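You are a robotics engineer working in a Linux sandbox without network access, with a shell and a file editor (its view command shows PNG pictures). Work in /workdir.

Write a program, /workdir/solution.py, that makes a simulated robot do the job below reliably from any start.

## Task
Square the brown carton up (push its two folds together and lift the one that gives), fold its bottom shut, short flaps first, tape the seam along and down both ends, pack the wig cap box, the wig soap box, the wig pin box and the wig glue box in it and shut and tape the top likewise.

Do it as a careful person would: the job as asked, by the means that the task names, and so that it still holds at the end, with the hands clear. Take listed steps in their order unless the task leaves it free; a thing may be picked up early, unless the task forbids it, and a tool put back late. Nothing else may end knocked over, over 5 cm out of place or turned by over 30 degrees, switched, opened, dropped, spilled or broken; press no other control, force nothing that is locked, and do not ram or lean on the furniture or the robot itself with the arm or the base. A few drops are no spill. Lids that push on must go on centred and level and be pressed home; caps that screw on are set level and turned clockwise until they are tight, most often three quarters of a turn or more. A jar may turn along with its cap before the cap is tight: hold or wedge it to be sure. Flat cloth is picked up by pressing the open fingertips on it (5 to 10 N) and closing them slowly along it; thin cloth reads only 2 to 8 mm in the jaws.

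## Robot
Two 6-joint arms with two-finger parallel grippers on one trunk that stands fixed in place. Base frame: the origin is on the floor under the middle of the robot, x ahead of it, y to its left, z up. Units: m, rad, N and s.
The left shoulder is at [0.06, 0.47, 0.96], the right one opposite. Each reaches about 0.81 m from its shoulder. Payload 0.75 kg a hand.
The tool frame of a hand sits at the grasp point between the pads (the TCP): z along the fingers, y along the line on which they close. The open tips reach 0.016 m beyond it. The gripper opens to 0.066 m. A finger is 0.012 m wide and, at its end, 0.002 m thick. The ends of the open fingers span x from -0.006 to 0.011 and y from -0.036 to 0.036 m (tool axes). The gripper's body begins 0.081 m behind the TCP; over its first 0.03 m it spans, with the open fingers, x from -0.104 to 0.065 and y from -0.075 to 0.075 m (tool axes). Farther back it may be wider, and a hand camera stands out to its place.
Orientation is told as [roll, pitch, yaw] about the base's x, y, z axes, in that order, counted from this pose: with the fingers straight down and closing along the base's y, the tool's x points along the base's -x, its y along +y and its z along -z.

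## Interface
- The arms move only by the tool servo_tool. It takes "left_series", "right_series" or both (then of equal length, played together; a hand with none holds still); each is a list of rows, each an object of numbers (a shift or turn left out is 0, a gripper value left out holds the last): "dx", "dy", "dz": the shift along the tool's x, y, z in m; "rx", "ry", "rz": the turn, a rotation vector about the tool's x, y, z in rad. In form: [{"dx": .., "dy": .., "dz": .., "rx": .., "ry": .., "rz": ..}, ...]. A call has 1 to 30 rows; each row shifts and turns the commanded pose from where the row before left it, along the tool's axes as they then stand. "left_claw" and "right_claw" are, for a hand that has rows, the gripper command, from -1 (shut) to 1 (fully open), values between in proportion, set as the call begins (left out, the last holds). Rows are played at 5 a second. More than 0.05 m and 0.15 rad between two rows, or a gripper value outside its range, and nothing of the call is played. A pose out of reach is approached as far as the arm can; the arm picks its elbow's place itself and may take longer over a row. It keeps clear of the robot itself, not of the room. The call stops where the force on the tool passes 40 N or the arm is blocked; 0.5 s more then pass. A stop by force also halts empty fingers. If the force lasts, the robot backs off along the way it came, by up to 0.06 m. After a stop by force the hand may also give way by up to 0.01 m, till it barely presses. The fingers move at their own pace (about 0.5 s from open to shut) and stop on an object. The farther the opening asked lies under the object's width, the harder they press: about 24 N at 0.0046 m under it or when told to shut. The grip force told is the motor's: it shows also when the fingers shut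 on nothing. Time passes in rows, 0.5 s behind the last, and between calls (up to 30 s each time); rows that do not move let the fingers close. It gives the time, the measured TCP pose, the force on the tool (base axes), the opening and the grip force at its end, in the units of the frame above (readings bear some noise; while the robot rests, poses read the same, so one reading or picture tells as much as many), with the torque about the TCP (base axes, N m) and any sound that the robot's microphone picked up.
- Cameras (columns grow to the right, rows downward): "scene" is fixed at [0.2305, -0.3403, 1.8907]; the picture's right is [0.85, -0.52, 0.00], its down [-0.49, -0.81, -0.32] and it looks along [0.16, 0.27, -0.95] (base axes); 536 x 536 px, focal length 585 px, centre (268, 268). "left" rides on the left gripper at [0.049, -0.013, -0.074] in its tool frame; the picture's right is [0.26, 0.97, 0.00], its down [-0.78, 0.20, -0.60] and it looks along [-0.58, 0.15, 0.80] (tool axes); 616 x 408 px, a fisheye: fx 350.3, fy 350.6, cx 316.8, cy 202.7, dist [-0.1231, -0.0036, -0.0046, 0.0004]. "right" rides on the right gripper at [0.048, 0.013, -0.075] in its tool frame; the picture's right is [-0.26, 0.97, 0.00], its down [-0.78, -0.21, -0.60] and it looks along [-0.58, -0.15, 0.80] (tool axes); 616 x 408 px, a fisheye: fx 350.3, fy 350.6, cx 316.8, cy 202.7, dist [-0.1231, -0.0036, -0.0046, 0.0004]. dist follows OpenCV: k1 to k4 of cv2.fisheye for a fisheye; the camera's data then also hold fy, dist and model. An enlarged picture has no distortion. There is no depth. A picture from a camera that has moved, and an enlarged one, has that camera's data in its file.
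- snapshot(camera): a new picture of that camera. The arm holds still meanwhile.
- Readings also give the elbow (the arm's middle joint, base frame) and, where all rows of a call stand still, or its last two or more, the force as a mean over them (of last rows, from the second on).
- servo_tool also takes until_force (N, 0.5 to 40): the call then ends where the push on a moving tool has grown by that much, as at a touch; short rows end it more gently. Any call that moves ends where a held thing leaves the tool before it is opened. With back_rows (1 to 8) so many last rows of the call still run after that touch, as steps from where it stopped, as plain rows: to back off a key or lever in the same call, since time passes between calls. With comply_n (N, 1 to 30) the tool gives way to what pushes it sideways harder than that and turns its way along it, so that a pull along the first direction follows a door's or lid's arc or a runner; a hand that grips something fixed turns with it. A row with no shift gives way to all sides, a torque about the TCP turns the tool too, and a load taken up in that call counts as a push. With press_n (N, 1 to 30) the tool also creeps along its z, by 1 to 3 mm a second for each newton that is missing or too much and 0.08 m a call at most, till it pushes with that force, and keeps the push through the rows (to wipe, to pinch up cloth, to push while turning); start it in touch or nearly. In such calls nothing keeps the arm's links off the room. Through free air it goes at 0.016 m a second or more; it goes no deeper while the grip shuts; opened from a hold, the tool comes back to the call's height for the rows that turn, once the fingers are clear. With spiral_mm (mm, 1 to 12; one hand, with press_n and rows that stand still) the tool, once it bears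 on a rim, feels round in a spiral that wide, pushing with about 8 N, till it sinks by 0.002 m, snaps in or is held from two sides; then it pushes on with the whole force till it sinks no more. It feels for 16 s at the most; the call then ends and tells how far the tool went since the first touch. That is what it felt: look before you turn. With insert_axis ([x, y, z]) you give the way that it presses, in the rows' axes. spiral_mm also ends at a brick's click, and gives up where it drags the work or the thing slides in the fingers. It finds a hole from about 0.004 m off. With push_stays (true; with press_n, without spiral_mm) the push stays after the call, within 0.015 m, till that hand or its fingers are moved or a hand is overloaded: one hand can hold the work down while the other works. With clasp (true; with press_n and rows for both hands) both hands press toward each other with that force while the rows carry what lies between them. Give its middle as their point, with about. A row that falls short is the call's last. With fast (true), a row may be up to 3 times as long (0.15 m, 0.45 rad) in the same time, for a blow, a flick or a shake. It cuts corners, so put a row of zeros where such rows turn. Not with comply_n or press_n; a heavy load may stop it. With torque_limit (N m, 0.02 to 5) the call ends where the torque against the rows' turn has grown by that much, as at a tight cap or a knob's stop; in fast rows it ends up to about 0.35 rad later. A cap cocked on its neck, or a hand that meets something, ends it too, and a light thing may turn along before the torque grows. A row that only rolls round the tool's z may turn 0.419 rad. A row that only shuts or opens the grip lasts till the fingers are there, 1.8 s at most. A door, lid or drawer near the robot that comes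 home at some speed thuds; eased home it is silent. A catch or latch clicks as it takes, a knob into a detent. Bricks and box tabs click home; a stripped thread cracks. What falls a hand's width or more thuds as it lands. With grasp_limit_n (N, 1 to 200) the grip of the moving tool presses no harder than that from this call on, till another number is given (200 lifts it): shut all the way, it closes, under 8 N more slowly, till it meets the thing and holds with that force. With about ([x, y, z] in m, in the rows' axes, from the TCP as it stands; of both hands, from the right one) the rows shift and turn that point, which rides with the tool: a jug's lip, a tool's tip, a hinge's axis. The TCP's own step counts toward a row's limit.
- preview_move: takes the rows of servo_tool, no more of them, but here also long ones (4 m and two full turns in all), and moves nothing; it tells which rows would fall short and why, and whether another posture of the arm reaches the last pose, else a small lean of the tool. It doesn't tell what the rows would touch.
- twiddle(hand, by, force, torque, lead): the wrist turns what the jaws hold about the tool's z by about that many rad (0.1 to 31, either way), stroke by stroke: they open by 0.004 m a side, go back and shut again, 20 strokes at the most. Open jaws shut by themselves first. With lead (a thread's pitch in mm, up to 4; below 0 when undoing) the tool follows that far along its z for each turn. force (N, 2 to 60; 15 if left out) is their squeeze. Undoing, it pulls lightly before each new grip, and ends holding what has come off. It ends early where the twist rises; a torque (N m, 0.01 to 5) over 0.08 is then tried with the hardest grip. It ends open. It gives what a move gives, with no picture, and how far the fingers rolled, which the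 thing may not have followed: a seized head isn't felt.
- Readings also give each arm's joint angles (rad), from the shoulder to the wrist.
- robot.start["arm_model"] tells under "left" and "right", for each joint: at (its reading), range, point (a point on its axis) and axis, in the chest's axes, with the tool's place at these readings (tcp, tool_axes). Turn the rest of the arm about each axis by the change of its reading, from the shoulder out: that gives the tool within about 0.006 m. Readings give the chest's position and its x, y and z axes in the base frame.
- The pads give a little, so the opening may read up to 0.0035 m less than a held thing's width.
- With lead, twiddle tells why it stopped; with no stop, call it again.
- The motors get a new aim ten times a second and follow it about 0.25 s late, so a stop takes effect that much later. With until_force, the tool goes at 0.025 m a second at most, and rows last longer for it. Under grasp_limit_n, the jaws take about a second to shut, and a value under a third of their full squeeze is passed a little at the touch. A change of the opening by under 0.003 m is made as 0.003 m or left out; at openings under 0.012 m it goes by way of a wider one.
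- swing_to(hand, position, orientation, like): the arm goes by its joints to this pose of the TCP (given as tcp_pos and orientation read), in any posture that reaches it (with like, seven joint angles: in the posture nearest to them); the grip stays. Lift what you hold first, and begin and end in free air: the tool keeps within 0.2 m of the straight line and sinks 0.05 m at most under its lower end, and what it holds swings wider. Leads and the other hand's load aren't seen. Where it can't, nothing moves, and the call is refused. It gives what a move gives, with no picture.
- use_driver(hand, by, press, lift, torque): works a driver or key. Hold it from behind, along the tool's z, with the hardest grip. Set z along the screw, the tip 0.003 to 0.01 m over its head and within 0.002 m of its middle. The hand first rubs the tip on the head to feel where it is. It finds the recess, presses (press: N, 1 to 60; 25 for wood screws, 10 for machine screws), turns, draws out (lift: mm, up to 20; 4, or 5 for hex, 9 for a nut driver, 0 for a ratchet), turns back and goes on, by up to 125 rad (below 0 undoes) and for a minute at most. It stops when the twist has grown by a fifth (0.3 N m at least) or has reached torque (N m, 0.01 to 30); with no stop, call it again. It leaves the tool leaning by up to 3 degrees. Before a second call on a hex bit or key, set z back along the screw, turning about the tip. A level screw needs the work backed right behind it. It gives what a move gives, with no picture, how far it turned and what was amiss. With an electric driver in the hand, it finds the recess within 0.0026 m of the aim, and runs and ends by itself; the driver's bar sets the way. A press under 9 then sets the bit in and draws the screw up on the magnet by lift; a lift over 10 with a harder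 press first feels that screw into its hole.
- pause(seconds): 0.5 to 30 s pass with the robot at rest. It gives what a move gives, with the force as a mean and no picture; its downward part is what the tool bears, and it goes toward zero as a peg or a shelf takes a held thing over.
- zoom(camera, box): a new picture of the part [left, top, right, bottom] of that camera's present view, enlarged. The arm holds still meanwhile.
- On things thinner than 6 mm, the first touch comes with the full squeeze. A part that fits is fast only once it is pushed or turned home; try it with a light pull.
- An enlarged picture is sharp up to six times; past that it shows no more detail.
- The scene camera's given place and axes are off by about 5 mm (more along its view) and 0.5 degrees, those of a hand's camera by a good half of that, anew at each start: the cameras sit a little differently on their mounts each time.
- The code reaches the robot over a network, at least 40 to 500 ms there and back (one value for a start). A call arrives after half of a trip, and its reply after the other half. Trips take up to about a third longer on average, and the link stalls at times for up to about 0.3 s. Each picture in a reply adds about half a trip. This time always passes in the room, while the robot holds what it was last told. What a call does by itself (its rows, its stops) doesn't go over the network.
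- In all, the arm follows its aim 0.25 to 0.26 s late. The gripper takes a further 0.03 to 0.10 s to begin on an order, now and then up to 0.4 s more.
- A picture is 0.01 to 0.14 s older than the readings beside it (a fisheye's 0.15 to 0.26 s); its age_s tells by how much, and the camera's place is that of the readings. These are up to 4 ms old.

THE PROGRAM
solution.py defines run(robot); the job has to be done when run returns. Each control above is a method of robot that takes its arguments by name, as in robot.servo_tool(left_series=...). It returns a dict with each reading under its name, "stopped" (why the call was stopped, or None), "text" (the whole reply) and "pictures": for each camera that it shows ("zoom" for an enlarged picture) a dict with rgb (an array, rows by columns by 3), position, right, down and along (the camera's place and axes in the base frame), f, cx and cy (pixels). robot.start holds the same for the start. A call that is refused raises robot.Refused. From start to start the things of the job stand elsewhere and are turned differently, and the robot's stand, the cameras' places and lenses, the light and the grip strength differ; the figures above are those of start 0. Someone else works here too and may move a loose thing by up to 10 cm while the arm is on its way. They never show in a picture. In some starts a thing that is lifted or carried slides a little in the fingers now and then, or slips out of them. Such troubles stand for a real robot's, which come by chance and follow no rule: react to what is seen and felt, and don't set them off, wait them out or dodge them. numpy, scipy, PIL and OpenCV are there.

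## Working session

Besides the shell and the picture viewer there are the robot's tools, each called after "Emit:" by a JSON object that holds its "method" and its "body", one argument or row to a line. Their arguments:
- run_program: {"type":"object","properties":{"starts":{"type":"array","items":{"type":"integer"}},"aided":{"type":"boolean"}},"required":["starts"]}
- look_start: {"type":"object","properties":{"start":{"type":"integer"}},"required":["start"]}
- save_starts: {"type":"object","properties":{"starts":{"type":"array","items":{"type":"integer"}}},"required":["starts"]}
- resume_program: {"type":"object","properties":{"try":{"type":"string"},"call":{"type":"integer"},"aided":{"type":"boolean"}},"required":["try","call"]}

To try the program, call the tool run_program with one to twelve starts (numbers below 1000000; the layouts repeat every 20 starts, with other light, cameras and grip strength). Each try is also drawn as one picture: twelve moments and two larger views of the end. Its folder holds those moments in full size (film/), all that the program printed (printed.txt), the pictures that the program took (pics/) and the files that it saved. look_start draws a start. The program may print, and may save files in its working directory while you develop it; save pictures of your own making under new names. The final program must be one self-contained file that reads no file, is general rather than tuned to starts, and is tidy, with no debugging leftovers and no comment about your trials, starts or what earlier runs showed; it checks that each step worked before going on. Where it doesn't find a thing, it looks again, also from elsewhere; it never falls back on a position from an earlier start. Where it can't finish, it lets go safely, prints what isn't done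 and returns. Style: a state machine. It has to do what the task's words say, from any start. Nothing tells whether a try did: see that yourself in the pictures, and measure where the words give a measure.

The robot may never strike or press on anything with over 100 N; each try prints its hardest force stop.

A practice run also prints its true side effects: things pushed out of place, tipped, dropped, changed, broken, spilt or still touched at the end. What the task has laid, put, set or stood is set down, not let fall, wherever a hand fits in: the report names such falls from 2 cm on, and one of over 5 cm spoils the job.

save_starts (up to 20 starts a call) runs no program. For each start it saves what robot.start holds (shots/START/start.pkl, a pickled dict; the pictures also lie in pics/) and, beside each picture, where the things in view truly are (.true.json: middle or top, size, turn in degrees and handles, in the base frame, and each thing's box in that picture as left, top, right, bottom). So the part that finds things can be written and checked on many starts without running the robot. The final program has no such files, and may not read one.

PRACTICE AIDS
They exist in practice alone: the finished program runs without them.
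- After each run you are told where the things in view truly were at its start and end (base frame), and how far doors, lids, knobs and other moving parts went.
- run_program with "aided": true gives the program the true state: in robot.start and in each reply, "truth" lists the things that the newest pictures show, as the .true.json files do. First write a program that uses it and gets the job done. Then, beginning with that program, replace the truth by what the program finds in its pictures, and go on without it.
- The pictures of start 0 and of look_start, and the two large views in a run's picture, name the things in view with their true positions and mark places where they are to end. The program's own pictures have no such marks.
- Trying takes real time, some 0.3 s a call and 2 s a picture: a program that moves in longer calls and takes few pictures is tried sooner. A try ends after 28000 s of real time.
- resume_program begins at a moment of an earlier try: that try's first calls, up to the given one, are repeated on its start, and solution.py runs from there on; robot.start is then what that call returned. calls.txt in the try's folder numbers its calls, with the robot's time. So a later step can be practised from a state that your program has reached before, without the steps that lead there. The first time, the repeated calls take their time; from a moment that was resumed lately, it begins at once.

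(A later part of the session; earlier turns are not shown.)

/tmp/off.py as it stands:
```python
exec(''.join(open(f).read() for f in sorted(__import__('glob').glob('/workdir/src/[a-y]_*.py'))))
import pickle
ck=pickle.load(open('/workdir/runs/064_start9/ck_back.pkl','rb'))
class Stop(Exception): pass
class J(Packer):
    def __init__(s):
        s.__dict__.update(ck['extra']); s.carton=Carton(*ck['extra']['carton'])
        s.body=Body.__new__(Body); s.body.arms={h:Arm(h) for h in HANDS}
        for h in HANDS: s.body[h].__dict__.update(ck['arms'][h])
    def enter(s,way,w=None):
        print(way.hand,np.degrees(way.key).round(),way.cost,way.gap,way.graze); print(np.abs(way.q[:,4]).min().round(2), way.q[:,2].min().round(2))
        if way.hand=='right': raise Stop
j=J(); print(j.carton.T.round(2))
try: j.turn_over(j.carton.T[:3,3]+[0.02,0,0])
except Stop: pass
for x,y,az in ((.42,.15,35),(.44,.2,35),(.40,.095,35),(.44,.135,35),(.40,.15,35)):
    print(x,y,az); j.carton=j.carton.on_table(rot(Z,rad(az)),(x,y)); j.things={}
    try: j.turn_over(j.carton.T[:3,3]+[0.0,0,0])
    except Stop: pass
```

```bash
cd /workdir && cat src/q_tape.py
```

```text
# ---------------------------------------------------------------- the tape gun

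ROLLER, ROLLER_RADIUS = np.array([0.1415, -0.0505, 0.003]), 0.012
PINCHED = np.array([-0.095, -0.0175, 0.004])
HUNG = np.array([-0.107, -0.02, 0.014])
CHOKED = np.array([-0.046, -0.019, 0.012])
PIVOT = rad(130)
FREE, TRAILS, LEADS = rad([0, 3, -6])
GUN_WEIGHT, SLIDING = 3.0, 0.026
LOOSE, SWIVEL, FIRM, HARDEST = 6, 10, 21, 200
BALANCED = rad(21.3)
HALF = LENGTH / 2 + CARD
END, TOP = HALF + ROLLER_RADIUS, ROLLER_RADIUS
FACING_ENDS = {"left": ((0.12, 0.3, 0.22), (0.08, 0.3, 0.22)), "right": ((-0.16, -0.25, 0.25), (-0.12, -0.28, 0.25))}
GUN_BALLS = np.array([(141.5, -50.5, z, 12) for z in (-17, 0, 17)] + [(x, -17.5, 0, 17) for x in (-137, -110, -80, -50)]
                     + [(37 + 32 * np.cos(a), 9 + 32 * np.sin(a), z, 22) for a in np.arange(8) * np.pi / 4 for z in (-7, 7)]
                     + [(105, -30, z, 16) for z in (-13, 13)]) / 1000


def gun_hold(pivot, pinch=PINCHED, play=0.0):
    """The tool in the gun's frame, once the gun has swung this far between the fingertips and tipped in its play."""
    return pose(pinch, rot(Z, -play) @ rot(Y, -pivot) @ DOWN) @ pose((0.004 - TIP) * Z)


def gun_raised(G, angle, tilt, pinch, lean=0.0, play=0.0):
    """The tool's pose, tilted by so much, when the gun that lay at G is raised about its roller by an angle."""
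    share = angle / (np.pi / 2)
    R = G[:3, :3] @ rot(Y, angle) @ rot(Z, lean * share ** 2)
    edge = ROLLER * [1, 1, 0] - HALVES[GUN] * Z
    drawn = np.array([-np.clip(G[0, 3] - 0.33, 0.07, 0.16), 0.04, 0])
    foot = apply(G, edge + drawn * min(1.6 * share + 0.6 * min(share, 0.45), 1)) + ROLLER_RADIUS * np.sin(angle) * Z
    return pose(foot - R @ edge, R) @ gun_hold(angle + tilt, pinch, play * share ** 2)


def gun_standing(G, pinch, pivot, play=0.0):
    return gun_raised(G, np.pi / 2, pivot - np.pi / 2, pinch, BALANCED, play)


def gun_on(roller, lean):
    """The gun in a seam's frame (x the way of taping, z up), its handle leaning ahead of the roller."""
    R = rot(Y, lean) @ np.column_stack([-Z, -X, Y])
    return pose(roller - R @ ROLLER, R)


def seam_frame(k):
    return k.T @ pose((HEIGHT / 2 + CARD) * Z, rot(Z, np.pi))


def fit_hold(colours, tool):
    """Pinch, pivot and play of the gun in the fingers, as some views from the other hand show them; and how well they do."""
    covers = [Cover(picture, GUN) for picture in colours]
    steps = np.r_[0.004, 0.002, 0.004, rad(3), rad(2)]

    def weights(values):
        return covered(covers, GUN, tool @ inv(gun_hold(values[3], values[:3], values[4])), HALVES[GUN])

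    def polished(values):
        simplex = values / steps + np.r_[np.zeros((1, 5)), np.eye(5)]
        return steps * minimize(lambda v: -weights(v * steps)[0], simplex[0], method="Nelder-Mead",
                                options={"initial_simplex": simplex, "xatol": 0.05, "fatol": np.inf}).x

    tries = sorted((np.array([x, PINCHED[1], z, pivot, 0]) for x in np.arange(-0.12, -0.02, 0.012) for z in (-0.012, 0, 0.012)
                    for pivot in rad(np.arange(90, 170, 8))), key=lambda values: weights(values)[0])
    best = max(map(polished, tries[-3:]), key=lambda values: weights(values)[0])
    weight, pixels = weights(best)
    return best, weight / (pixels + 300)


def tape_shares(views, k):
    """How much of the tape, which is more orange than the card beside it, shows down the far wall, along the seam and down the near wall."""
    S, colours, shares = seam_frame(k), [Colours(view) for view in views], []
    walls = [(side * X, [(side * HALF, 0, -z) for z in np.linspace(0.008, 0.03, 6)]) for side in (-1, 1)]
    for normal, line in (walls[0], (Z, [(s, 0, 0) for s in np.linspace(-0.1, 0.1, 21)]), walls[1]):
        points, shown = apply(S, line + np.outer((-0.05, 0.05, -0.006, 0.006), Y)[:, None]), False
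        for picture in colours:
            warmth, free = read_out(np.dstack([picture.warmth, picture.free]), picture.view.pixels(points)).transpose(2, 0, 1)
            seen = (free > 0.99) & (unit(picture.view.T[:3, 3] - points) @ S[:3, :3] @ normal > 0.2)
            card = np.where(seen, warmth, -np.inf)[:2].max(0)
            shown |= np.isfinite(card) & (seen & (warmth > card + 0.04))[2:].all(0)
        shares.append(shown.mean())
    return np.array(shares)


class Taper(Folder):

    def carry(self, pivot, pinch, play=FREE):
        self.pivot, self.pinch, self.play = pivot, pinch, play
        self.loads["left"] = np.c_[apply(inv(gun_hold(pivot, pinch, FREE)), GUN_BALLS[:, :3]), GUN_BALLS[:, 3]]

    def grip_handle(self, force, rows=4):
        self.body.grip(rows=rows, limit=force, left=0.0)
        if not 0.016 < self.body["left"].width < 0.03:
            raise Trouble("the fingers aren't on the gun's handle")

    def regrip(self, T, force):
        """Slide the open fingers along the handle of the standing gun, and shut them again."""
        self.body.grip(rows=2, left=SLIDING)
        self.gcheck("open")
        self.body.move(0.08, left=T)
        self.gcheck("slid")
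        jammed = abs(self.body["left"].width - SLIDING) > 0.0012
        self.grip_handle(force)
        if jammed:
            raise Trouble("the handle has jammed in the fingers")

    def fetch_gun(self):
        """Pinch the handle, lift the gun till it hangs, stand it on its roller and take it again close to the roll."""
        G = self.things[GUN][0]
        rising = [shifted(gun_raised(G, s * np.pi / 2, s ** 2 * (PIVOT - np.pi / 2), PINCHED), 0.05 * s ** 4 * Z) for s in np.linspace(0, 1, 9)]
        self.enter(choose("left", [(0, 0, [shifted(rising[0], 0.07 * Z)] + rising)], hand_balls("left", 0.05), self.fixed(but=[GUN]),
                          None, self.body["left"].joints), 0.05)
        self.body.move(0.08, left=shifted(rising[0], 0.033 * Z))
        if not self.stays(GUN, "left"):
            raise Trouble("the tape gun has been moved")
        self.body.move(0.08, left=rising[0])
        self.body.settle("left")
        self.grip_handle(FIRM)
        self.gcheck("gripped")
        del self.things[GUN]
        self.carry(PIVOT, HUNG)
        self.body.move(0.12, push={"left": np.outer(np.linspace(1, GUN_WEIGHT, 8), Z)}, left=rising[1:])
        self.gcheck("lifted")
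        self.grip_handle(LOOSE, 5)
        self.gcheck("hangs")
        self.grip_handle(FIRM, 1)
        standing = gun_standing(G, HUNG, PIVOT)
        self.body.move(0.08, push={"left": [GUN_WEIGHT * Z, 0 * Z]}, left=[shifted(standing, 0.02 * Z), standing])
        self.gcheck("stands")
        self.regrip(gun_standing(G, CHOKED, PIVOT), HARDEST)
        self.carry(PIVOT, CHOKED)
        self.body.move(0.1, push={"left": GUN_WEIGHT * Z}, left=shifted(self.body["left"].goal, 0.04 * Z))
        self.gcheck("lifted")

    def measure_gun(self):
        """Show the gun to the right hand's camera from two sides, to find how it sits in the fingers."""
        left, axes = self.body["left"], seam_frame(self.carton)[:3, :3]
        self.enter(choose("left", [(0, 0, [self.gun_at(-0.03, 0.08, 0, FREE)])], self.shape("left"), self.fixed(), None, left.joints))
        for bearings in ((35, 75), (25, 60)):
            views = []
            for a in rad(bearings):
                self.watch("right", apply(left.at @ inv(gun_hold(self.pivot, self.pinch)), 0.02 * X),
                           [axes @ [r * np.cos(a), r * np.sin(a), z] for r, z in ((0.28, 0.1), (0.28, 0.04), (0.24, 0.15))])
                views += self.views("right")
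                views[-1].hidden = []
            values, quality = fit_hold([Colours(view) for view in views], left.at)
            self.hcheck(views, values, quality)
            if quality > 0.6:
                return self.carry(values[3], values[:3], values[4])
        raise Trouble("the gun doesn't show in the left hand")

    def return_gun(self):
        """Stand the gun on its roller, take it again far up the handle and lay it down where it lay."""
        G = self.gun_home
        standing = gun_standing(G, self.pinch, self.pivot, 0.8 * self.play)
        sliding = [gun_standing(G, PINCHED + 0.006 * Z, pivot) for pivot in (PIVOT, rad(110))]
        sinking = [gun_raised(G, rad(angle), rad(tilt), PINCHED + 0.006 * Z * angle / 90, BALANCED)
                   for angle, tilt in ((77, 33), (64, 46), (52, 38), (40, 28), (27, 18), (13, 8), (0, 0))]
        path = [shifted(standing, 0.05 * Z), standing] + sliding + sinking
        self.enter(choose("left", [(0, 0, path)], hand_balls("left", 0.03), self.fixed(), None, self.body["left"].joints))
        self.gcheck("above")
        self.body.move(0.06, push={"left": [GUN_WEIGHT * Z, 0 * Z]}, left=[shifted(standing, 0.012 * Z), shifted(standing, -0.003 * Z)])
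        self.gcheck("stands")
        self.regrip(sliding, FIRM)
        self.carry(rad(110), PINCHED)
        self.gcheck("shut")
        self.body.move(0.1, push={"left": Z}, left=sinking[:2])
        self.gcheck("tilted")
        self.grip_handle(SWIVEL, 1)
        self.body.move(0.12, left=sinking[2:])
        self.gcheck("lies")
        self.body.grip(rows=2, limit=HARDEST, left=0.045)
        self.loads["left"], self.things[GUN] = NO_LOAD, (G, HALVES[GUN])
        self.body.move(0.12, push={"left": 0 * Z}, left=shifted(sinking[-1], 0.08 * Z))
        self.gcheck("left")

    def hold_flaps(self, along=0.07):
        """Press both long flaps flat with the open fingertips of the right hand."""
        S = seam_frame(self.carton)
        options = []
        for lean in (25, 35, 45):
            for flip in (1, -1):
                R = rot(Y, rad(lean)) @ aim(-Z, flip * Y)
                options.append(((lean, flip), ((lean - 35) / 20) ** 2, [S @ tip_pose(along * X + z * Z, R, 0.005 * np.sign(-R[2, 0])) for z in (0.075, 0.04, 0.0)]))
        way = choose("right", options, hand_balls("right", 0.052), self.fixed(), None, self.body["right"].joints)
        self.enter(way, 0.052)
        self.body.move(0.06, push={"right": [0 * Z, -9 * Z]}, right=[way.path[1], shifted(way.path[2], 0.005 * Z)])
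        self.check("holds")
        if self.body["right"].miss()[2] > 0.008:
            raise Trouble("the long flaps don't go down")

    def hold_side(self):
        """Move the right hand out of the gun's way, and pin the carton down beside the seam."""
        S = seam_frame(self.carton)
        lane = [(S @ pose([0.1, 0, 0.15]), np.array([0.25, 0.032, 0.15]))]
        options = []
        for out in (20, 30, 40, 50):
            for ahead in (0, 15, 30, 45):
                for spin in range(0, 360, 45):
                    R = rot(Y, rad(ahead)) @ rot(X, rad(-out)) @ DOWN @ rot(Z, rad(spin))
                    side = S @ tip_pose(np.array([0.06, 0.058, 0.0]), R)
                    options.append(((out, ahead, spin), (out / 50) ** 2 + (ahead / 60) ** 2, [shifted(side, 0.03 * Z), side]))
        way = choose("right", options, hand_balls("right", 0), self.fixed() + lane, None, self.body["right"].joints, 0.03)
        self.body.move(0.08, right=shifted(self.body["right"].goal, 0.03 * Z), push={"right": 0 * Z})
        self.body.move(0.12, {"right": 0.0}, right=way.path[0])
        self.body.move(0.05, right=shifted(way.path[1], 0.004 * Z), push={"right": -9 * Z})

    def gun_at(self, s, z, lean, play):
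        """The left hand's pose that puts the roller's axle at a place along the seam and over the carton's top."""
        return seam_frame(self.carton) @ gun_on(np.array([s, 0, z]), rad(lean)) @ gun_hold(self.pivot, self.pinch, play)

    def roll(self, *stations, speed=0.05):
        """Take the roller through stations (s, z, lean, play, push along, push down); tells what was heard."""
        ahead = seam_frame(self.carton)[:3, 0]
        self.body.move(speed, rows=2, left=[self.gun_at(*at[:4]) for at in stations],
                       push={"left": [(GUN_WEIGHT - at[5]) * Z + at[4] * ahead for at in stations]})
        self.gcheck(str(np.round(stations[-1], 3).tolist()))
        if np.linalg.norm(self.body["left"].miss()) > 0.011 or not 0.016 < self.body["left"].width < 0.0265:
            raise Trouble("the roller has caught on something")
        return str(self.body.reply.get("heard"))

    def bear(self, s, way, z, lean, play):
        """Press the roller on an end wall till the tape takes or the load shows; gives where it was sent."""
        least = self.body["left"].width
        for depth in np.arange(0, 0.037, 0.006):
            heard = self.roll((s + way * depth, z, lean, play, way * 3.5, 0))
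            least = min(least, self.body["left"].width)
            lag = -way * self.body["left"].miss() @ seam_frame(self.carton)[:3, 0]
            if "rip" in heard or self.body["left"].width > least + 0.0014 or lag > 0.0055:
                break
        return s + way * (depth + min(0.005, 0.008 - lag))

    def run_tape(self):
        """Roll the tape up the far wall, along the seam and down the near wall, and cut it there."""
        self.roll((-END - 0.02, 0.02, 0, FREE, 0, 0), (-END - 0.02, -0.043, 0, FREE, 0, 0), speed=0.08)
        s = self.bear(-END - 0.004, 1, -0.043, 10, TRAILS)
        self.roll((s, -0.004, 10, TRAILS, 3.5, 0), speed=0.03)
        self.roll((-END, 0.002, 6, FREE, 0, 0), (-END, 0.022, 6, FREE, 0, 0), (0.02 - HALF, 0.022, 6, FREE, 0, 0))
        self.roll((0.02 - HALF, TOP, 8, FREE, 0, 6))
        self.roll((0.012 - HALF, TOP, 8, FREE, 0, 6))
        self.roll((-0.075, TOP, 8, FREE, 0, 7))
        self.roll((-0.045, TOP, 8, FREE, 0, 7))
        self.hold_side()
        for s in (0.0, 0.05, HALF - 0.01):
            self.roll((s, TOP, 8, FREE, 0, 6.5))
        self.roll((HALF - 0.01, TOP + 0.015, 15, FREE, 0, 0), (END + 0.012, TOP + 0.008, 54, FREE, 0, 0), speed=0.1)
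        self.roll((END + 0.012, -0.019, 54, FREE, 0, 0))
        s = self.bear(END + 0.004, -1, -0.019, 52, LEADS)
        self.roll((s, -0.044, 52, LEADS, -3.5, 0), speed=0.03)
        for lean in (44, 38, 32):
            if "snap" in self.roll((s, -0.044, lean, LEADS, -3.5, 0), speed=0.1):
                break

    def lift_gun(self):
        """Take the roller off the carton from wherever it is, and far enough up to part tape that still runs to it."""
        G = inv(seam_frame(self.carton)) @ self.body["left"].at @ inv(gun_hold(self.pivot, self.pinch))
        s, _, z = apply(G, ROLLER)
        lean = np.degrees(np.arctan2(-G[0, 0], -G[2, 0]))
        out = np.sign(s) * (END + 0.035) if z < 0.005 and abs(s) > 0.07 else s
        stations = ((out, z + 0.005, lean), (out, max(z, 0.03), min(lean, 20)), (np.clip(s, -HALF, HALF), 0.08 if z < -0.02 else 0.125, 5))
        self.body.move(0.1, left=[self.gun_at(*at, FREE) for at in stations], push={"left": np.tile(GUN_WEIGHT * Z, (3, 1))})

    def lay_tape(self):
        """Hold the long flaps down with the right hand and tape them with the left."""
        stations = ((-END - 0.03, 0.03, 0, FREE), (-END - 0.03, -0.045, 0, FREE), (0, TOP, 8, FREE), (END, TOP, 8, FREE), (END, -0.05, 52, LEADS))
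        way = choose("left", [(0, 0, [self.gun_at(*at) for at in stations])], self.shape("left"), self.fixed(), None, self.body["left"].joints)
        self.enter(way)
        self.hold_flaps()
        self.carton = self.carton.folded(WALLS, np.pi / 2)
        try:
            self.run_tape()
        finally:
            self.lift_gun()
        self.body.move(0.08, right=shifted(self.body["right"].goal, 0.06 * Z), push={"right": 0 * Z})
```

```bash
cd /workdir && for s in 63 66 68 61 54 62 73 77 59 70 69; do echo -n "$s: "; grep -h "  tape \[" runs/104_start$s/log.txt | tr '\n' ' '; echo; done; grep -n "" runs/104_start70/log.txt | sed -n '181,225p' | sed 's/ R m .* | gun/ | gun/; s/axis.*//' | cut -c1-190
```

```text
63:     tape [1. 1. 1.]     tape [1. 1. 1.] 
66:     tape [1. 1. 1.]     tape [0.8333 1.     0.6667] 
68:     tape [1. 1. 1.]     tape [1. 1. 1.] 
61:     tape [1. 1. 1.]     tape [0.6667 1.     1.    ] 
54:     tape [1. 1. 1.]     tape [1. 1. 1.] 
62:     tape [1. 1. 1.]     tape [1. 1. 1.] 
73:     tape [1. 1. 1.]     tape [1.     1.     0.8333] 
77:     tape [1. 1. 1.]     tape [1. 1. 1.] 
59:     tape [1. 1. 1.]     tape [0.1667 1.     1.    ]     tape [0.8333 1.     1.    ] 
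70:     tape [0.     0.0476 0.    ]     tape [1. 1. 0.]     tape [1. 1. 1.]     tape [1. 1. 1.] 
69:     tape [0. 1. 1.]     tape [1. 1. 1.]     tape [1. 1. 1.] 
181:  .. call 270 servo_tool ['heard: rip']
182:[270 t520] [-0.094, 0.012, 8.0, 0.0, 0.0, 6.0] L m -2,0,1 F -7,13,12 w21.8 | gun pinch -45,-16,8 pivot 128 play -0.2 roller -90,12,11 lean 8 
183:[271 t520] [-0.102, 0.012, 8.0, 0.0, 0.0, 6.0] L m 1,2,0 F 6,-12,-2 w21.8 | gun pinch -45,-17,8 pivot 128 play -0.5 roller -92,15,10 lean 7 
184:  .. call 272 servo_tool ['heard: rip']
185:[272 t522] [-0.075, 0.012, 8.0, 0.0, 0.0, 7.0] L m -3,-1,0 F -6,14,12 w21.8 | gun pinch -45,-16,8 pivot 129 play -0.3 roller -75,7,10 lean 8 
186:  .. call 273 servo_tool ['heard: rip']
187:[273 t523] [-0.045, 0.012, 8.0, 0.0, 0.0, 7.0] L m -3,-1,0 F -6,13,13 w21.8 | gun pinch -45,-17,8 pivot 129 play -0.3 roller -46,8,10 lean 8 
188:  .. call 277 servo_tool ['heard: rip']
189:[277 t530] [0.0, 0.012, 8.0, 0.0, 0.0, 6.5] L m -3,0,0 F -3,13,11 w21.8 | gun pinch -45,-16,9 pivot 130 play -0.5 roller 0,4,10 lean 8 
190:  .. call 278 servo_tool ['heard: rip']
191:[278 t532] [0.05, 0.012, 8.0, 0.0, 0.0, 6.5] L m -2,-2,0 F -2,-4,-5 w21.8 | gun pinch -45,-17,9 pivot 130 play 0.2 roller 51,2,9 lean 8 
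192:  .. call 279 servo_tool ['heard: rip']
193:[279 t533] [0.104, 0.012, 8.0, 0.0, 0.0, 6.5] L m -3,2,0 F -5,-11,-2 w21.8 | gun pinch -45,-17,9 pivot 130 play 0.2 roller 101,6,10 lean 9 
194:[280 t536] [0.138, 0.02, 54.0, 0.0, 0.0, 0.0] L m 0,-1,0 F -16,-16,-8 w21.8 | gun pinch -44,-16,10 pivot 129 play -0.2 roller 143,3,13 lean 53 
195:[281 t538] [0.138, -0.019, 54.0, 0.0, 0.0, 0.0] L m 0,-1,2 F 1,2,3 w21.8 | gun pinch -44,-16,10 pivot 129 play -0.7 roller 144,5,-24 lean 52 
196:[282 t538] [0.13, -0.019, 52.0, -0.105, -3.5, 0.0] L m -1,-1,1 F 19,17,-5 w22.2 | gun pinch -45,-17,10 pivot 129 play -3.5 roller 127,6,-19 lean 53 
197:[283 t540] [0.124, -0.019, 52.0, -0.105, -3.5, 0.0] L m -1,0,2 F 20,17,-3 w22.6 | gun pinch -45,-17,10 pivot 127 play -5.6 roller 126,10,-23 lean 51 
198:[284 t541] [0.118, -0.019, 52.0, -0.105, -3.5, 0.0] L m 3,-2,1 F 23,16,-4 w22.6 | gun pinch -44,-17,9 pivot 127 play -5.7 roller 126,12,-24 lean 50 
199:[285 t542] [0.112, -0.019, 52.0, -0.105, -3.5, 0.0] L m 7,-3,2 F 24,16,-3 w22.9 | gun pinch -45,-16,9 pivot 127 play -6.1 roller 126,11,-27 lean 49 
200:[286 t543] [0.11, -0.044, 52.0, -0.105, -3.5, 0.0] L m 6,-3,2 F 9,0,2 w22.9 | gun pinch -45,-16,10 pivot 128 play -6.1 roller 125,9,-52 lean 49 
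201:  .. call 287 servo_tool ['heard: snap']
202:[287 t544] [0.11, -0.044, 44.0, -0.105, -3.5, 0.0] L m 6,-1,-1 F 20,16,-5 w23.3 | gun pinch -45,-16,10 pivot 128 play -6.6 roller 126,10,-54 lean 41 
203:STATE put_back [289 t550]
204:    left 0 cost 0.2 gap 220 graze inf [-0.64  0.15  1.08 -0.2   1.24  0.29] [-0.64  0.15  1.08 -0.2   1.24  0.29]
205:    travel left 1.4 2
206:    right (0, 0) cost 0.2 gap 119 graze inf [0.59 0.34 1.08 1.14 1.26 0.1 ] [0.59 0.34 1.08 1.14 1.26 0.1 ]
207:    travel right 0.5 2
208:    right (1, 140) cost 1.0 gap 134 graze inf [0.49 0.62 1.13 1.83 1.11 1.97] [0.49 0.62 1.13 1.83 1.11 1.97]
209:    travel right 0.5 2
210:  HELD -47,-21,13 128,-2 q0.91
211:[299 t561] held L m -1,1,-2 F 1,-3,-2 w21.8 | gun pinch -48,-17,8 pivot 127 play -1.6 roller -21,13,80 lean -1 
212:    left 0 cost 1.1 gap 19 graze inf [-0.33 -0.21  2.18  0.73  0.65 -0.51] [ 0.1   0.02  2.67 -0.    0.45  0.26]
213:    travel left 1.0 3
214:[301 t565] above L m 0,0,0 F 0,0,3 w21.8 | gun pinch -47,-15,8 pivot 128 play -1.1 roller -261,-252,-112 lean 15 
215:[302 t567] stands L m 0,2,4 F 0,2,10 w21.8 | gun pinch -46,-15,8 pivot 128 play -1.5 roller -262,-250,-165 lean 15 
216:[303 t569] open L m -1,2,4 F 0,1,2 w25.9 | gun pinch -47,-17,8 pivot 128 play -1.4 roller -265,-251,-165 lean 16 
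217:[304 t571] slid L m 0,-1,0 F 7,-10,-4 w25.9 | gun pinch -94,-18,3 pivot 110 play -1.0 roller -265,-251,-165 lean 15 
218:[305 t573] shut L m 0,0,0 F 6,-9,0 w21.8 | gun pinch -94,-15,3 pivot 109 play 0.5 roller -267,-253,-165 lean 16 
219:[306 t575] tilted L m 0,0,-4 F -9,9,0 w21.8 | gun pinch -96,-16,4 pivot 111 play -0.7 roller -254,-261,-158 lean 24 
220:[308 t579] lies L m -1,0,0 F 9,-8,9 w21.8 | gun pinch -92,-17,5 pivot -0 play -0.6 roller -259,-206,-144 lean 91 
221:[310 t583] left L m 0,-1,0 F -2,-1,-10 w44.8 | gun pinch -94,-17,84 pivot -0 play -0.4 roller -259,-206,-145 lean 90 
222:    left (0, 320) cost 0.3 gap 161 graze inf [ 0.57  0.08  1.84 -0.35  1.73  0.22] [ 0.57  0.08  1.84 -0.35  1.73  0.22]
223:    travel left 0.5 2
224:  FOUND red tape gun 348,494,773 y-9 q0.94 | true 351,493,773 y-9.0 t0
225:STATE inspect [314 t587]
```

```bash
cd /workdir && awk '/STATE tape/{n++} n==1' runs/104_start69/log.txt | sed 's/ R m .* | gun/ | gun/; s/axis.*//' | grep -v "travel\|cost" | cut -c1-190 | head -60
```

```text
STATE tape [179 t353]
  [185 t364] holds L m 1,1,-10 w22 R m -2,3,-4 w51 | true 385,114,866 az36 ez 0,0,10 co93 fl 90,92,90,90
[186 t366] [-0.146, -0.043, 0.0, 0.0, 0.0, 0.0] L m 2,0,3 F -8,11,2 w21.8 | gun pinch -45,-16,4 pivot 130 play -0.2 roller -141,2,-43 lean -0 
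  .. call 187 servo_tool ['heard: rip']
[187 t367] [-0.13, -0.043, 10.0, 0.052, 3.5, 0.0] L m 0,0,1 F -13,18,1 w21.8 | gun pinch -45,-16,4 pivot 130 play 0.5 roller -124,-1,-44 lean 9 
[188 t369] [-0.124, -0.004, 10.0, 0.052, 3.5, 0.0] L m -1,0,1 F -4,1,-14 w21.8 | gun pinch -44,-16,4 pivot 130 play 1.1 roller -123,-1,-5 lean 10 
[189 t371] [-0.094, 0.022, 6.0, 0.0, 0.0, 0.0] L m 0,0,0 F -10,19,5 w21.8 | gun pinch -45,-16,5 pivot 130 play 0.9 roller -95,-2,19 lean 7 
  .. call 190 servo_tool ['heard: snap, rip']
[190 t372] [-0.094, 0.012, 8.0, 0.0, 0.0, 6.0] L m -1,-1,1 F -8,13,12 w21.8 | gun pinch -45,-16,5 pivot 130 play -0.0 roller -92,-2,11 lean 8 
[191 t374] [-0.102, 0.012, 8.0, 0.0, 0.0, 6.0] L m 2,3,1 F 7,-12,-2 w21.8 | gun pinch -45,-16,5 pivot 132 play -0.1 roller -95,-3,10 lean 7 
  .. call 192 servo_tool ['heard: rip']
[192 t375] [-0.075, 0.012, 8.0, 0.0, 0.0, 7.0] L m -3,0,1 F -8,13,11 w21.8 | gun pinch -45,-16,5 pivot 131 play -0.4 roller -78,-5,10 lean 8 
  .. call 193 servo_tool ['heard: rip']
[193 t376] [-0.045, 0.012, 8.0, 0.0, 0.0, 7.0] L m -4,0,1 F -6,13,11 w21.8 | gun pinch -45,-16,4 pivot 131 play -0.1 roller -48,-4,10 lean 8 
  .. call 197 servo_tool ['heard: rip']
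[197 t383] [0.0, 0.012, 8.0, 0.0, 0.0, 6.5] L m -3,1,0 F -4,12,11 w21.8 | gun pinch -44,-16,5 pivot 131 play -0.4 roller -2,-4,10 lean 8 
  .. call 198 servo_tool ['heard: rip']
[198 t385] [0.05, 0.012, 8.0, 0.0, 0.0, 6.5] L m -3,0,1 F -2,9,5 w21.8 | gun pinch -45,-16,5 pivot 131 play 0.2 roller 46,-5,10 lean 9 
  .. call 199 servo_tool ['heard: rip']
[199 t387] [0.104, 0.012, 8.0, 0.0, 0.0, 6.5] L m -3,2,0 F -4,-12,-1 w21.8 | gun pinch -44,-16,5 pivot 132 play -0.1 roller 101,-3,10 lean 8 
[200 t389] [0.138, 0.02, 54.0, 0.0, 0.0, 0.0] L m -1,-1,1 F -15,-14,-9 w21.8 | gun pinch -43,-17,6 pivot 131 play -0.0 roller 139,-6,18 lean 53 
[201 t391] [0.138, -0.019, 54.0, 0.0, 0.0, 0.0] L m 0,-1,2 F 3,2,2 w21.8 | gun pinch -44,-17,6 pivot 131 play -0.5 roller 140,-5,-21 lean 53 
  .. call 202 servo_tool ['heard: rip']
[202 t392] [0.13, -0.019, 52.0, -0.105, -3.5, 0.0] L m 1,-1,1 F 19,16,-4 w22.4 | gun pinch -44,-17,6 pivot 130 play -3.4 roller 128,-4,-19 lean 53 
  .. call 203 servo_tool ['heard: rip']
[203 t394] [0.124, -0.044, 52.0, -0.105, -3.5, 0.0] L m 2,0,2 F 8,1,3 w22.8 | gun pinch -44,-17,6 pivot 130 play -5.2 roller 128,-1,-46 lean 51 
[204 t395] [0.124, -0.044, 44.0, -0.105, -3.5, 0.0] L m 1,0,1 F 18,13,-5 w22.8 | gun pinch -44,-17,6 pivot 129 play -5.1 roller 127,2,-46 lean 43 
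  .. call 205 servo_tool ['heard: snap']
[205 t396] [0.124, -0.044, 38.0, -0.105, -3.5, 0.0] L m 2,-1,2 F 18,14,-3 w22.8 | gun pinch -44,-17,6 pivot 129 play -5.2 roller 130,1,-46 lean 37 
STATE put_back [207 t401]
  HELD -45,-19,2 131,-4 q0.93
[217 t412] held L m -1,0,-3 F 2,-2,-2 w22.4 | gun pinch -47,-16,4 pivot 130 play -4.4 roller -13,-2,81 lean -4 
[219 t416] above L m 0,0,0 F -1,1,4 w21.8 | gun pinch -48,-18,3 pivot 135 play 0.5 roller -254,-186,-110 lean 12 
[220 t418] stands L m 0,1,3 F -1,3,10 w21.8 | gun pinch -47,-17,4 pivot 135 play -0.2 roller -256,-185,-164 lean 13 
[221 t419] open L m 1,1,-2 F -2,1,4 w25.7 | gun pinch -43,-16,14 pivot 133 play 2.2 roller -256,-190,-164 lean 16 
[222 t421] slid L m 0,0,-1 F 8,-13,-4 w25.7 | gun pinch -98,-20,21 pivot 112 play 2.7 roller -255,-188,-164 lean 14 
[223 t423] shut L m 0,1,-1 F 8,-14,0 w22.4 | gun pinch -98,-18,22 pivot 112 play 3.4 roller -256,-189,-164 lean 15 
[224 t425] tilted L m 0,1,-2 F -6,12,-1 w22.1 | gun pinch -97,-19,21 pivot 107 play -1.1 roller -256,-166,-156 lean 28 
[226 t429] lies L m 1,-1,2 F 8,-10,11 w22.1 | gun pinch -87,-18,12 pivot -6 play -0.4 roller -260,-120,-127 lean 98 
[228 t431] left L m 2,1,0 F 1,0,-10 w44.9 | gun pinch -86,-19,84 pivot 0 play 1.3 roller -260,-121,-144 lean 90 
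  FOUND red tape gun 391,420,773 y-2 q0.94 | true 391,420,773 y-2.0 t0
STATE inspect [232 t435]
  SEEN 389,111,866 az36 ez 0,0,10 co94 fl 90,90,90,90 q0.08 195,195,168,168 | true 387,112,866 az35 ez 0,0,10 co92 fl 90,92,90,90
    tape [0. 1. 1.]
STATE fetch [239 t443]
  FOUND red tape gun 391,421,773 y-2 q0.93 | true 391,420,773 y-2.0 t0
  FOUND red tape gun 406,419,773 y-3 q0.73 | true 391,420,773 y-2.0 t0
[250 t470] gripped L m 1,0,-1 F -1,0,3 w21.8 | gun pinch -96,-19,3 pivot -0 play -0.1 roller -261,-123,-145 lean 90 
[251 t473] lifted L m 1,-1,0 F 10,-9,-8 w21.8 | gun pinch -103,-19,8 pivot 102 play -0.7 roller -345,-111,-96 lean 23 
[252 t475] hangs L m -1,-1,1 F 8,-8,-7 w22.1 | gun pinch -112,-18,7 pivot 128 play -0.8 roller -261,-174,-130 lean 1 
[254 t478] stands L m 0,1,5 F -1,3,11 w21.8 | gun pinch -111,-18,8 pivot 130 play -1.0 roller -266,-168,-165 lean 14 
[255 t479] open L m 1,1,0 F 1,2,5 w25.7 | gun pinch -107,-20,1 pivot 130 play -0.1 roller -268,-169,-165 lean 14 
[256 t481] slid L m 0,1,0 F 0,3,6 w25.7 | gun pinch -47,-20,-1 pivot 129 play 0.1 roller -270,-171,-165 lean 14 
[258 t484] lifted L m 0,-1,-1 F -2,0,-14 w21.8 | gun pinch -46,-18,-2 pivot 130 play 0.9 roller -270,-172,-126 lean 14 
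  HELD -44,-18,-3 131,1 q0.94
[269 t497] held L m 1,1,1 F 3,-10,-10 w21.8 | gun pinch -46,-16,-1 pivot 130 play 0.3 roller -29,9,80 lean 0 
```

```bash
cd /workdir; grep -n "STATE inspect\|  tape \[\|SEEN" runs/104_start59/log.txt | tail -8 | cut -c1-200; ls runs/104_start59 | head -20; cat tools/vw.py; sed -n 1,200p exp/dev2.py | grep -n "DUMP" 
```

```text
375:  SEEN 387,104,792 az31 ez 0,0,10 co91 fl -39,90,-34,91 q0.08 201,201,178,178 | true 388,106,792 az30 ez 0,0,10 co87 fl -39,93,-34,93
389:  SEEN 383,106,792 az28 ez 0,0,10 co91 fl 46,90,55,91 q0.08 159,159,102,102 | true 385,108,792 az28 ez 0,0,10 co87 fl 52,91,53,90
470:STATE inspect [585 t1362]
475:  SEEN 386,107,792 az27 ez 0,0,10 co91 fl 90,90,90,90 q0.06 116,116,88,88 | true 387,110,792 az28 ez 0,0,10 co87 fl 90,90,90,90
476:    tape [0.1667 1.     1.    ]
525:STATE inspect [652 t1490]
530:  SEEN 385,107,792 az27 ez 0,0,10 co91 fl 90,90,90,90 q0.06 116,116 | true 387,110,792 az28 ez 0,0,10 co87 fl 90,90,90,90
531:    tape [0.8333 1.     1.    ]
calls.txt
ck_0.pkl
ck_104.pkl
ck_112.pkl
ck_121.pkl
ck_128.pkl
ck_137.pkl
ck_144.pkl
ck_152.pkl
ck_160.pkl
ck_169.pkl
ck_176.pkl
ck_206.pkl
ck_235.pkl
ck_260.pkl
ck_267.pkl
ck_277.pkl
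ck_286.pkl
ck_294.pkl
ck_303.pkl
# vw.py RUN_startN dumpglob... [env C cols, S scale] -> /tmp/m.png
import os; exec(open('/workdir/tools/off.py').read())
ims=[]
for g in sys.argv[2:]:
    r,g=(g.split(':') if ':' in g else (sys.argv[1],g))
    for f in sorted(glob.glob('/workdir/runs/%s/v_%s*.pkl'%(r,g))):
        for v in load(f)['views']: ims.append(v.rgb)
m=tile(ims,int(os.environ.get('C',2))); s=float(os.environ.get('S',1)); save(cv2.resize(m,None,fx=s,fy=s,interpolation=cv2.INTER_AREA))
59:        if DUMP: dump_views(self, '%03d_%s' % (self.robot.n, name) if name != 'cal' else name, views, **more)
88:DUMP, STOP = True, lambda j, state: j.troubles > 7 and state == 'look'
```

```bash
cd /workdir && ls runs/104_start59 | grep "v_5[89]\|v_6[56]"; python3 tools/vw.py 104_start59 59 65 2>&1 | tail -2; cat tools/off.py; sed -n 1,126p src/g_colours.py | sed -n 1,60p
```

```text
v_585_tape.pkl
v_592_look.pkl
v_596_tape.pkl
v_652_tape.pkl
v_659_look.pkl
# offline access to the sources and to dumped views
import sys,glob,pickle,time
exec(''.join(open(f).read() for f in sorted(glob.glob('/workdir/src/[a-y]_*.py'))))
np.set_printoptions(precision=3,suppress=True,linewidth=200)
def load(p):
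    d=pickle.load(open(p,'rb')); vs=[]
    for s in d['views']:
        v=View.__new__(View); v.errors=d['errors'][s['hand']]; v.__dict__.update(s); vs.append(v)
    d['views']=vs; d['truth']={k.replace('brown carton ',''):t for k,t in d['truth'].items()}; return d
def save(im,p='/tmp/m.png'): cv2.imwrite(p,np.ascontiguousarray(im[...,::-1]) if im.ndim==3 else im)
def tile(ims,c):
    ims=list(ims)+[np.zeros_like(ims[0])]*(-len(ims)%c); return np.vstack([np.hstack(ims[i:i+c]) for i in range(0,len(ims),c)])
def draw(v,blocks,col=(0,255,0),im=None):
    im=v.rgb.copy() if im is None else im; p,s=rims(blocks,v.T[:3,3]); ok=in_sight(p,v.T[:3,3],blocks)
    for a in v.pixels(p[ok]): cv2.circle(im,tuple(int(x*8) for x in a),6,col,-1,cv2.LINE_AA,3)
    return im
def kdiff(a,b):
    return '%s az %.1f co %.1f fl %s'%(((a.T[:3,3]-b.T[:3,3])*1000).round(1),np.degrees(wrap(np.arctan2(a.T[1,0],a.T[0,0])-np.arctan2(b.T[1,0],b.T[0,0]))),np.degrees(a.corner-b.corner),np.degrees(a.flaps-b.flaps)[4:].round())
def cal(s):
    f=(glob.glob('/workdir/keep/d*/%d_v_cal.pkl'%s)+glob.glob('/workdir/keep/cal_%d.pkl'%s))[0]; d=load(f)
    G={h:white_balance([v for v in d['views'] if v.hand==h]) for h in HANDS}
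    for v in d['views']: v.gains=G[v.hand]
    return d
def tpose(t): return pose(t['centre'],rot(Z,rad(t['yaw'])))
def tdiff(a,b,period=360): return '%s %.1f'%(((a[:3,3]-b[:3,3])*1000).round(1),np.degrees(wrap(np.arctan2(a[1,0],a[0,0])-np.arctan2(b[1,0],b[0,0]),rad(period))))


# ---------------------------------------------------------------- finding things by their colours

GUN = "red tape gun"
BOXES = {"wig cap box": (0.1, 0.052, 0.034), "wig soap box": (0.085, 0.055, 0.032),
         "wig pin box": (0.075, 0.045, 0.028), "wig glue box": (0.09, 0.036, 0.03)}
TRAY_FLOOR = TABLE + 0.004
HALVES = {GUN: np.array([0.1535, 0.0625, 0.029]), **{name: np.array(size) / 2 for name, size in BOXES.items()}}
HANDLE = np.concatenate([SIGNS * half for half in ((60, 7, 13), (57, 10, 13), (57, 7, 16))]) / 1000 + [-0.0935, -0.0175, 0]
HUB = np.array([(37 + 37 * np.cos(a), 9 + 37 * np.sin(a), 27) for a in np.arange(20) * np.pi / 10]) / 1000


def over(value, softness=0.05):
    return np.clip(value / softness + 0.5, 0, 1)


def filled(mark):
    """A mark with its patches filled in, so that a label counts with the colour round it."""
    mark = mark.astype(np.float32)
    for patch in cv2.findContours((mark > 0.6).astype(np.uint8), cv2.RETR_EXTERNAL, cv2.CHAIN_APPROX_SIMPLE)[0]:
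        if cv2.contourArea(patch) > 100:
            cv2.fillConvexPoly(mark, cv2.convexHull(patch), 1)
    return mark


class Colours:
    """How far each pixel of a view shows wood or card, the robot, tape, or the colour that marks one of the things."""

    def __init__(self, view):
        self.view, self.free = view, view.free().astype(np.float32)
        raw = blur(view.rgb.astype(np.float32), 0.7)
        red, green, blue = (np.log(raw * view.gains + 6) - np.log(WOOD + 6)).transpose(2, 0, 1)
        red = np.where(raw[..., 0] > 245, np.maximum(red, green), red)
        r, b = red - green, blue - green
        lit = over(raw.max(2) - 30, 15) * self.free
        self.marks = {name: lit * mark for name, mark in zip([GUN, *BOXES], (
            over(r - 0.25) * over(b + 0.15) * over(0.75 * r - b),
            over(r - 0.08) * over(b - 0.18) * over(b - 0.75 * r) * over(r + 0.28 - b),
            over(-0.38 - r) * over(b - 0.05) * over(raw.max(2) - 70, 20),
            over(r + 0.15) * over(b - 0.55) * over(b - r - 0.33),
            filled(over(np.interp(raw[..., 1], (200, 250), (-0.25, -0.03)) - b) * over(0.01 - 0.18 * b - r))))}
        self.warmth = blur(r - b / 4, 1.3).astype(np.float32)
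        self.orange = lit * over(-0.2 - b) * (1 - self.marks["wig glue box"])
        self.plain = lit * over(0.12 - np.abs(r)) * over(0.17 - np.abs(b))
        self.dark = np.maximum(1 - lit, over(100 - raw.max(2), 30) * over(b - 0.12) * (1 - sum(self.marks.values()).clip(0, 1)))
        self.glare = over(raw[..., 0] - 238, 12) * over(raw[..., 1] - 222, 12)

    def weights(self, name):
        """How much each pixel speaks for lying within the outline of a thing."""
        own = self.marks[name]
        if name == GUN:
            return (own - 0.6 * (1 - own) * (1 - self.dark) * (1 - self.orange)).astype(np.float32)
        kin = self.marks["wig glue box"] * (name == "wig pin box")
        others = (sum(self.marks.values()) - own - kin).clip(0, 1)
        return (0.6 * own + (1 - self.dark) * (1 - self.glare * (1 - own)) * (0.4 - 1.1 * self.plain - 0.7 * others)).astype(np.float32)


class Cover:
    """Sums of a view's weights within outlines."""
```

```bash
cd /workdir && cat src/m_survey.py
```

```text
# ---------------------------------------------------------------- looking round

LOOKOUTS = np.array([(0.3, -0.5, 2.4, 0.1, 0.6, -0.7), (-0.2, -0.4, 2.5, 0.4, 1.1, -1.1), (-0.2, 0.3, 1.1, 0.3, 1.3, -1.8),
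                     (1.2, -0.1, 2.2, -1.1, 1.4, -1.0), (0.8, -0.2, 2.0, -0.9, 0.8, -0.4), (1.2, -0.2, 2.2, -0.7, 0.8, 0.3),
                     (0.8, 0.1, 1.8, 0.1, 1.0, 0.2), (0.2, -0.4, 2.0, 0.0, 1.1, -0.6)])
PARKED, RAISED, OVERHEAD = ({hand: np.array(offsets) * [1, SIDE[hand], 1] for hand in HANDS} for offsets in (
    ((-0.1, 0.3, 0.31), (-0.03, 0.33, 0.3), (-0.13, 0.33, 0.26)),
    ((-0.12, 0.2, 0.4), (-0.05, 0.24, 0.38), (-0.16, 0.24, 0.34)),
    ((-0.04, 0.07, 0.25), (-0.09, 0.04, 0.25), (0.0, 0.12, 0.23))))


def mirrored(hand, q):
    """A posture of the right arm, as the given arm takes it."""
    s = -SIDE[hand]
    return q * np.array([s, 1, 1, s, 1, s])


def leaning_sheet(points):
    """The block of the leaflet that stands behind the work: the plane with the most spots on it."""
    points = points[distances(points, [block((0.45, -0.45, TABLE + 0.02), (1.05, 0.65, TABLE + 0.3))]) < 0]
    if len(points) < 100:
        return None
    a, b, c = points[np.random.default_rng(0).integers(len(points), size=(3, 300))]
    normals = unit(np.cross(b - a, c - a))
    on = (np.abs(points @ normals.T - (a * normals).sum(1)) < 0.005) & (np.abs(normals[:, 0]) > 0.3)
    points = points[on[:, on.sum(0).argmax()]]
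    normal = np.linalg.svd(points - points.mean(0), full_matrices=False)[2][2]
    R = aim(normal, Z)
    left, right = np.percentile(points @ R[:, 0], (1, 99))
    foot = points.mean(0) - R[:, 1] * (points[:, 2].mean() - TABLE) / R[2, 1]
    middle = foot + R[:, 0] * ((left + right) / 2 - foot @ R[:, 0]) + 0.15 * R[:, 1]
    return pose(middle, R), np.array([(right - left) / 2 + 0.03, 0.15, 0.005])


class Surveyor(Bench):

    def views(self, *hands):
        self.robot.pause(seconds=0.5)
        return [View(self.robot.snapshot(camera=hand)["pictures"][hand], self.body[hand], self.gains[hand], self.arm(other(hand)))
                for hand in hands]

    def calibrate(self):
        """Look over the table from many postures, and find the errors of the arms from what the pictures have in common."""
        self.gains = {hand: np.ones(3, np.float32) for hand in HANDS}
        views = self.views(*HANDS)
        for hand in HANDS:
            for q in mirrored(hand, LOOKOUTS) + [0.25 * (hand == "right"), 0, 0, 0, 0, 0]:
                self.body.swing(hand, q)
                views += self.views(hand)
        sightings = Sightings(views)
        errors, meeting = sightings.fit()
        self.note("calibrated", meeting, len(sightings.pairs), [(e * np.r_[[57.3] * 6, [1000] * 3, [57.3] * 3]).round(2) for e in errors.values()])
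        if meeting < 500:
            raise Trouble("the pictures have too little in common to calibrate the arms by")
        self.body.correct(errors)
        self.mounts = {view.hand: view.mount for view in views}
        self.gains = {hand: white_balance([view for view in views if view.hand == hand]) for hand in HANDS}
        for view in views:
            view.errors, view.T, view.gains = errors[view.hand], view.placed(errors[view.hand]), self.gains[view.hand]
        return views, sightings.points(errors)

    def take_stock(self):
        """Calibrate, and find the leaflet, the things on their trays and, roughly, the flat carton between them."""
        views, points = self.calibrate()
        self.dump("cal", views)
        sheet = leaning_sheet(points)
        self.things = {"leaflet": sheet} if sheet else {}
        colours = [Colours(view) for view in views]
        for name in HALVES:
            if not self.found(name, colours):
                self.search(name)
        self.gun_home = self.things[GUN][0]
        row = np.array([self.things[name][0][:3, 3] for name in BOXES]) * [1, 1, 0]
        along = np.linalg.svd(row - row.mean(0))[2][0]
        self.things["gun tray"] = shifted(self.gun_home, (TABLE + 0.005 - self.gun_home[2, 3]) * Z), np.array([0.17, 0.075, 0.005])
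        self.things["order tray"] = pose(row.mean(0) + (TABLE + 0.005) * Z, aim(Z, np.cross(Z, along))), np.array([0.16, 0.075, 0.005])
        self.carton = Carton(pose(), rad(2)).on_table(LYING, (row.mean(0) + self.gun_home[:3, 3]) / 2)

    def watch(self, hand, target, offsets):
        """Bring a hand's camera to one of some offsets from a point, which then shows between the open fingers."""
        options = [((number, roll), number / 2, [pose(target + offset, aim(-offset, X) @ rot(Z, rad(roll)) @ rot(X, rad(-9))) @ inv(self.mounts[hand])])
                   for number, offset in enumerate(np.array(offsets)) for roll in range(0, 360, 20)]
        self.enter(choose(hand, options, hand_balls(hand, JAW), self.obstacles(hand), None, self.body[hand].joints, 0.05), JAW)

    def park(self, hand, places=PARKED):
        """Take a hand out of the way, to where its camera sees the carton."""
        self.watch(hand, self.carton.T[:3, 3], places[hand])

    def found(self, name, colours, foot=TRAY_FLOOR):
        """Whether a thing shows in some views; its place is then noted."""
        taken = [self.things[GUN]] if name != GUN and GUN in self.things else []
        halves = [HALVES[name]] + [HALVES[name][[0, 2, 1]]] * (name in self.fumbled)
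        fits = [(*fit_thing(colours, name, half, spot_thing(colours, name, half, foot, taken)), half) for half in halves]
        T, quality, _, half = max(fits, key=lambda fit: fit[2])
        self.tcheck(name, T, quality, colours)
        if quality < (0.35 if name == GUN else 0.12) or distances(T[:3, 3], taken) < 0.02:
            return False
        self.things[name] = T, half
        return True

    def shows(self, name):
        """Look for a thing outside of the carton, from above: where it last was, and then all over its side of the table."""
        hand = "left" if name == GUN else "right"
        last = [self.things[name][0][:3, 3]] if name in self.things else []
        for place in last + [np.array([0.43, y * SIDE[hand], TABLE]) for y in (0.3, 0.45, 0.1)]:
            self.watch(hand, place, OVERHEAD[hand] * (1.2 if name == GUN else 1))
            view, = self.views(hand)
            view.hidden += self.carton.blocks() if self.carton else []
            if self.found(name, [Colours(view)]):
                return True
        return False

    def search(self, name):
        if not self.shows(name):
            raise Trouble("the %s isn't to be seen" % name)

    def stays(self, name, hand):
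        """Whether a thing, seen from a hand that is about to take it, is still where it was noted; each alarm widens the limits."""
        T, half = self.things[name]
        colours = [Colours(view) for view in self.views(hand)]
        now, quality, _ = fit_thing(colours, name, half, T)
        self.tcheck(name, now, quality, colours)
        moved = inv(T) @ now
        turn = wrap(np.arctan2(moved[1, 0], moved[0, 0]), np.pi)
        limits = np.array([0.02 if name == GUN else 0.009, 0.008, rad(8)]) * (1 + self.alarms[name] / 2)
        there = quality > 0.1 and (np.abs([*moved[:2, 3], turn]) < limits).all()
        self.alarms[name] += not there
        return there

    def find_carton(self, first=PARKED):
        """Look at the carton from both sides, and from higher up if need be; gives the views."""
        for places in (first, RAISED):
            for hand in HANDS:
                self.park(hand, places)
            views = self.views(*HANDS)
            edges, fits = [Edges(view) for view in views], []
            guesses = [self.carton] + [guess for guess in self.maybe if guess is not self.carton]
            for reach, turn in ((0.03, rad(15)), (0.12, rad(36))):
                fits += [fit_carton(edges, guess, reach, turn) for guess in guesses]
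                best = max(fits, key=lambda fit: fit[1])[0]
                if clearness(edges, best) > 0.085:
                    break
            self.kcheck(views, best, clearness(edges, best), fits)
            if clearness(edges, best) > 0.05:
                self.carton, self.maybe = best, [best]
                return views
        raise Trouble("the carton isn't to be seen")

    def follow_carton(self, hand):
        """Check with one parked hand that the carton still stands where it was seen."""
        edges = [Edges(view) for view in self.views(hand)]
        k = fit_carton(edges, self.carton, 0.02, rad(9))[0]
        self.kcheck([e.view for e in edges], k, clearness(edges, k), [])
        if clearness(edges, k) < 0.06 or gap(k.T, self.carton.T)[0] > 0.008:
            self.find_carton()
```

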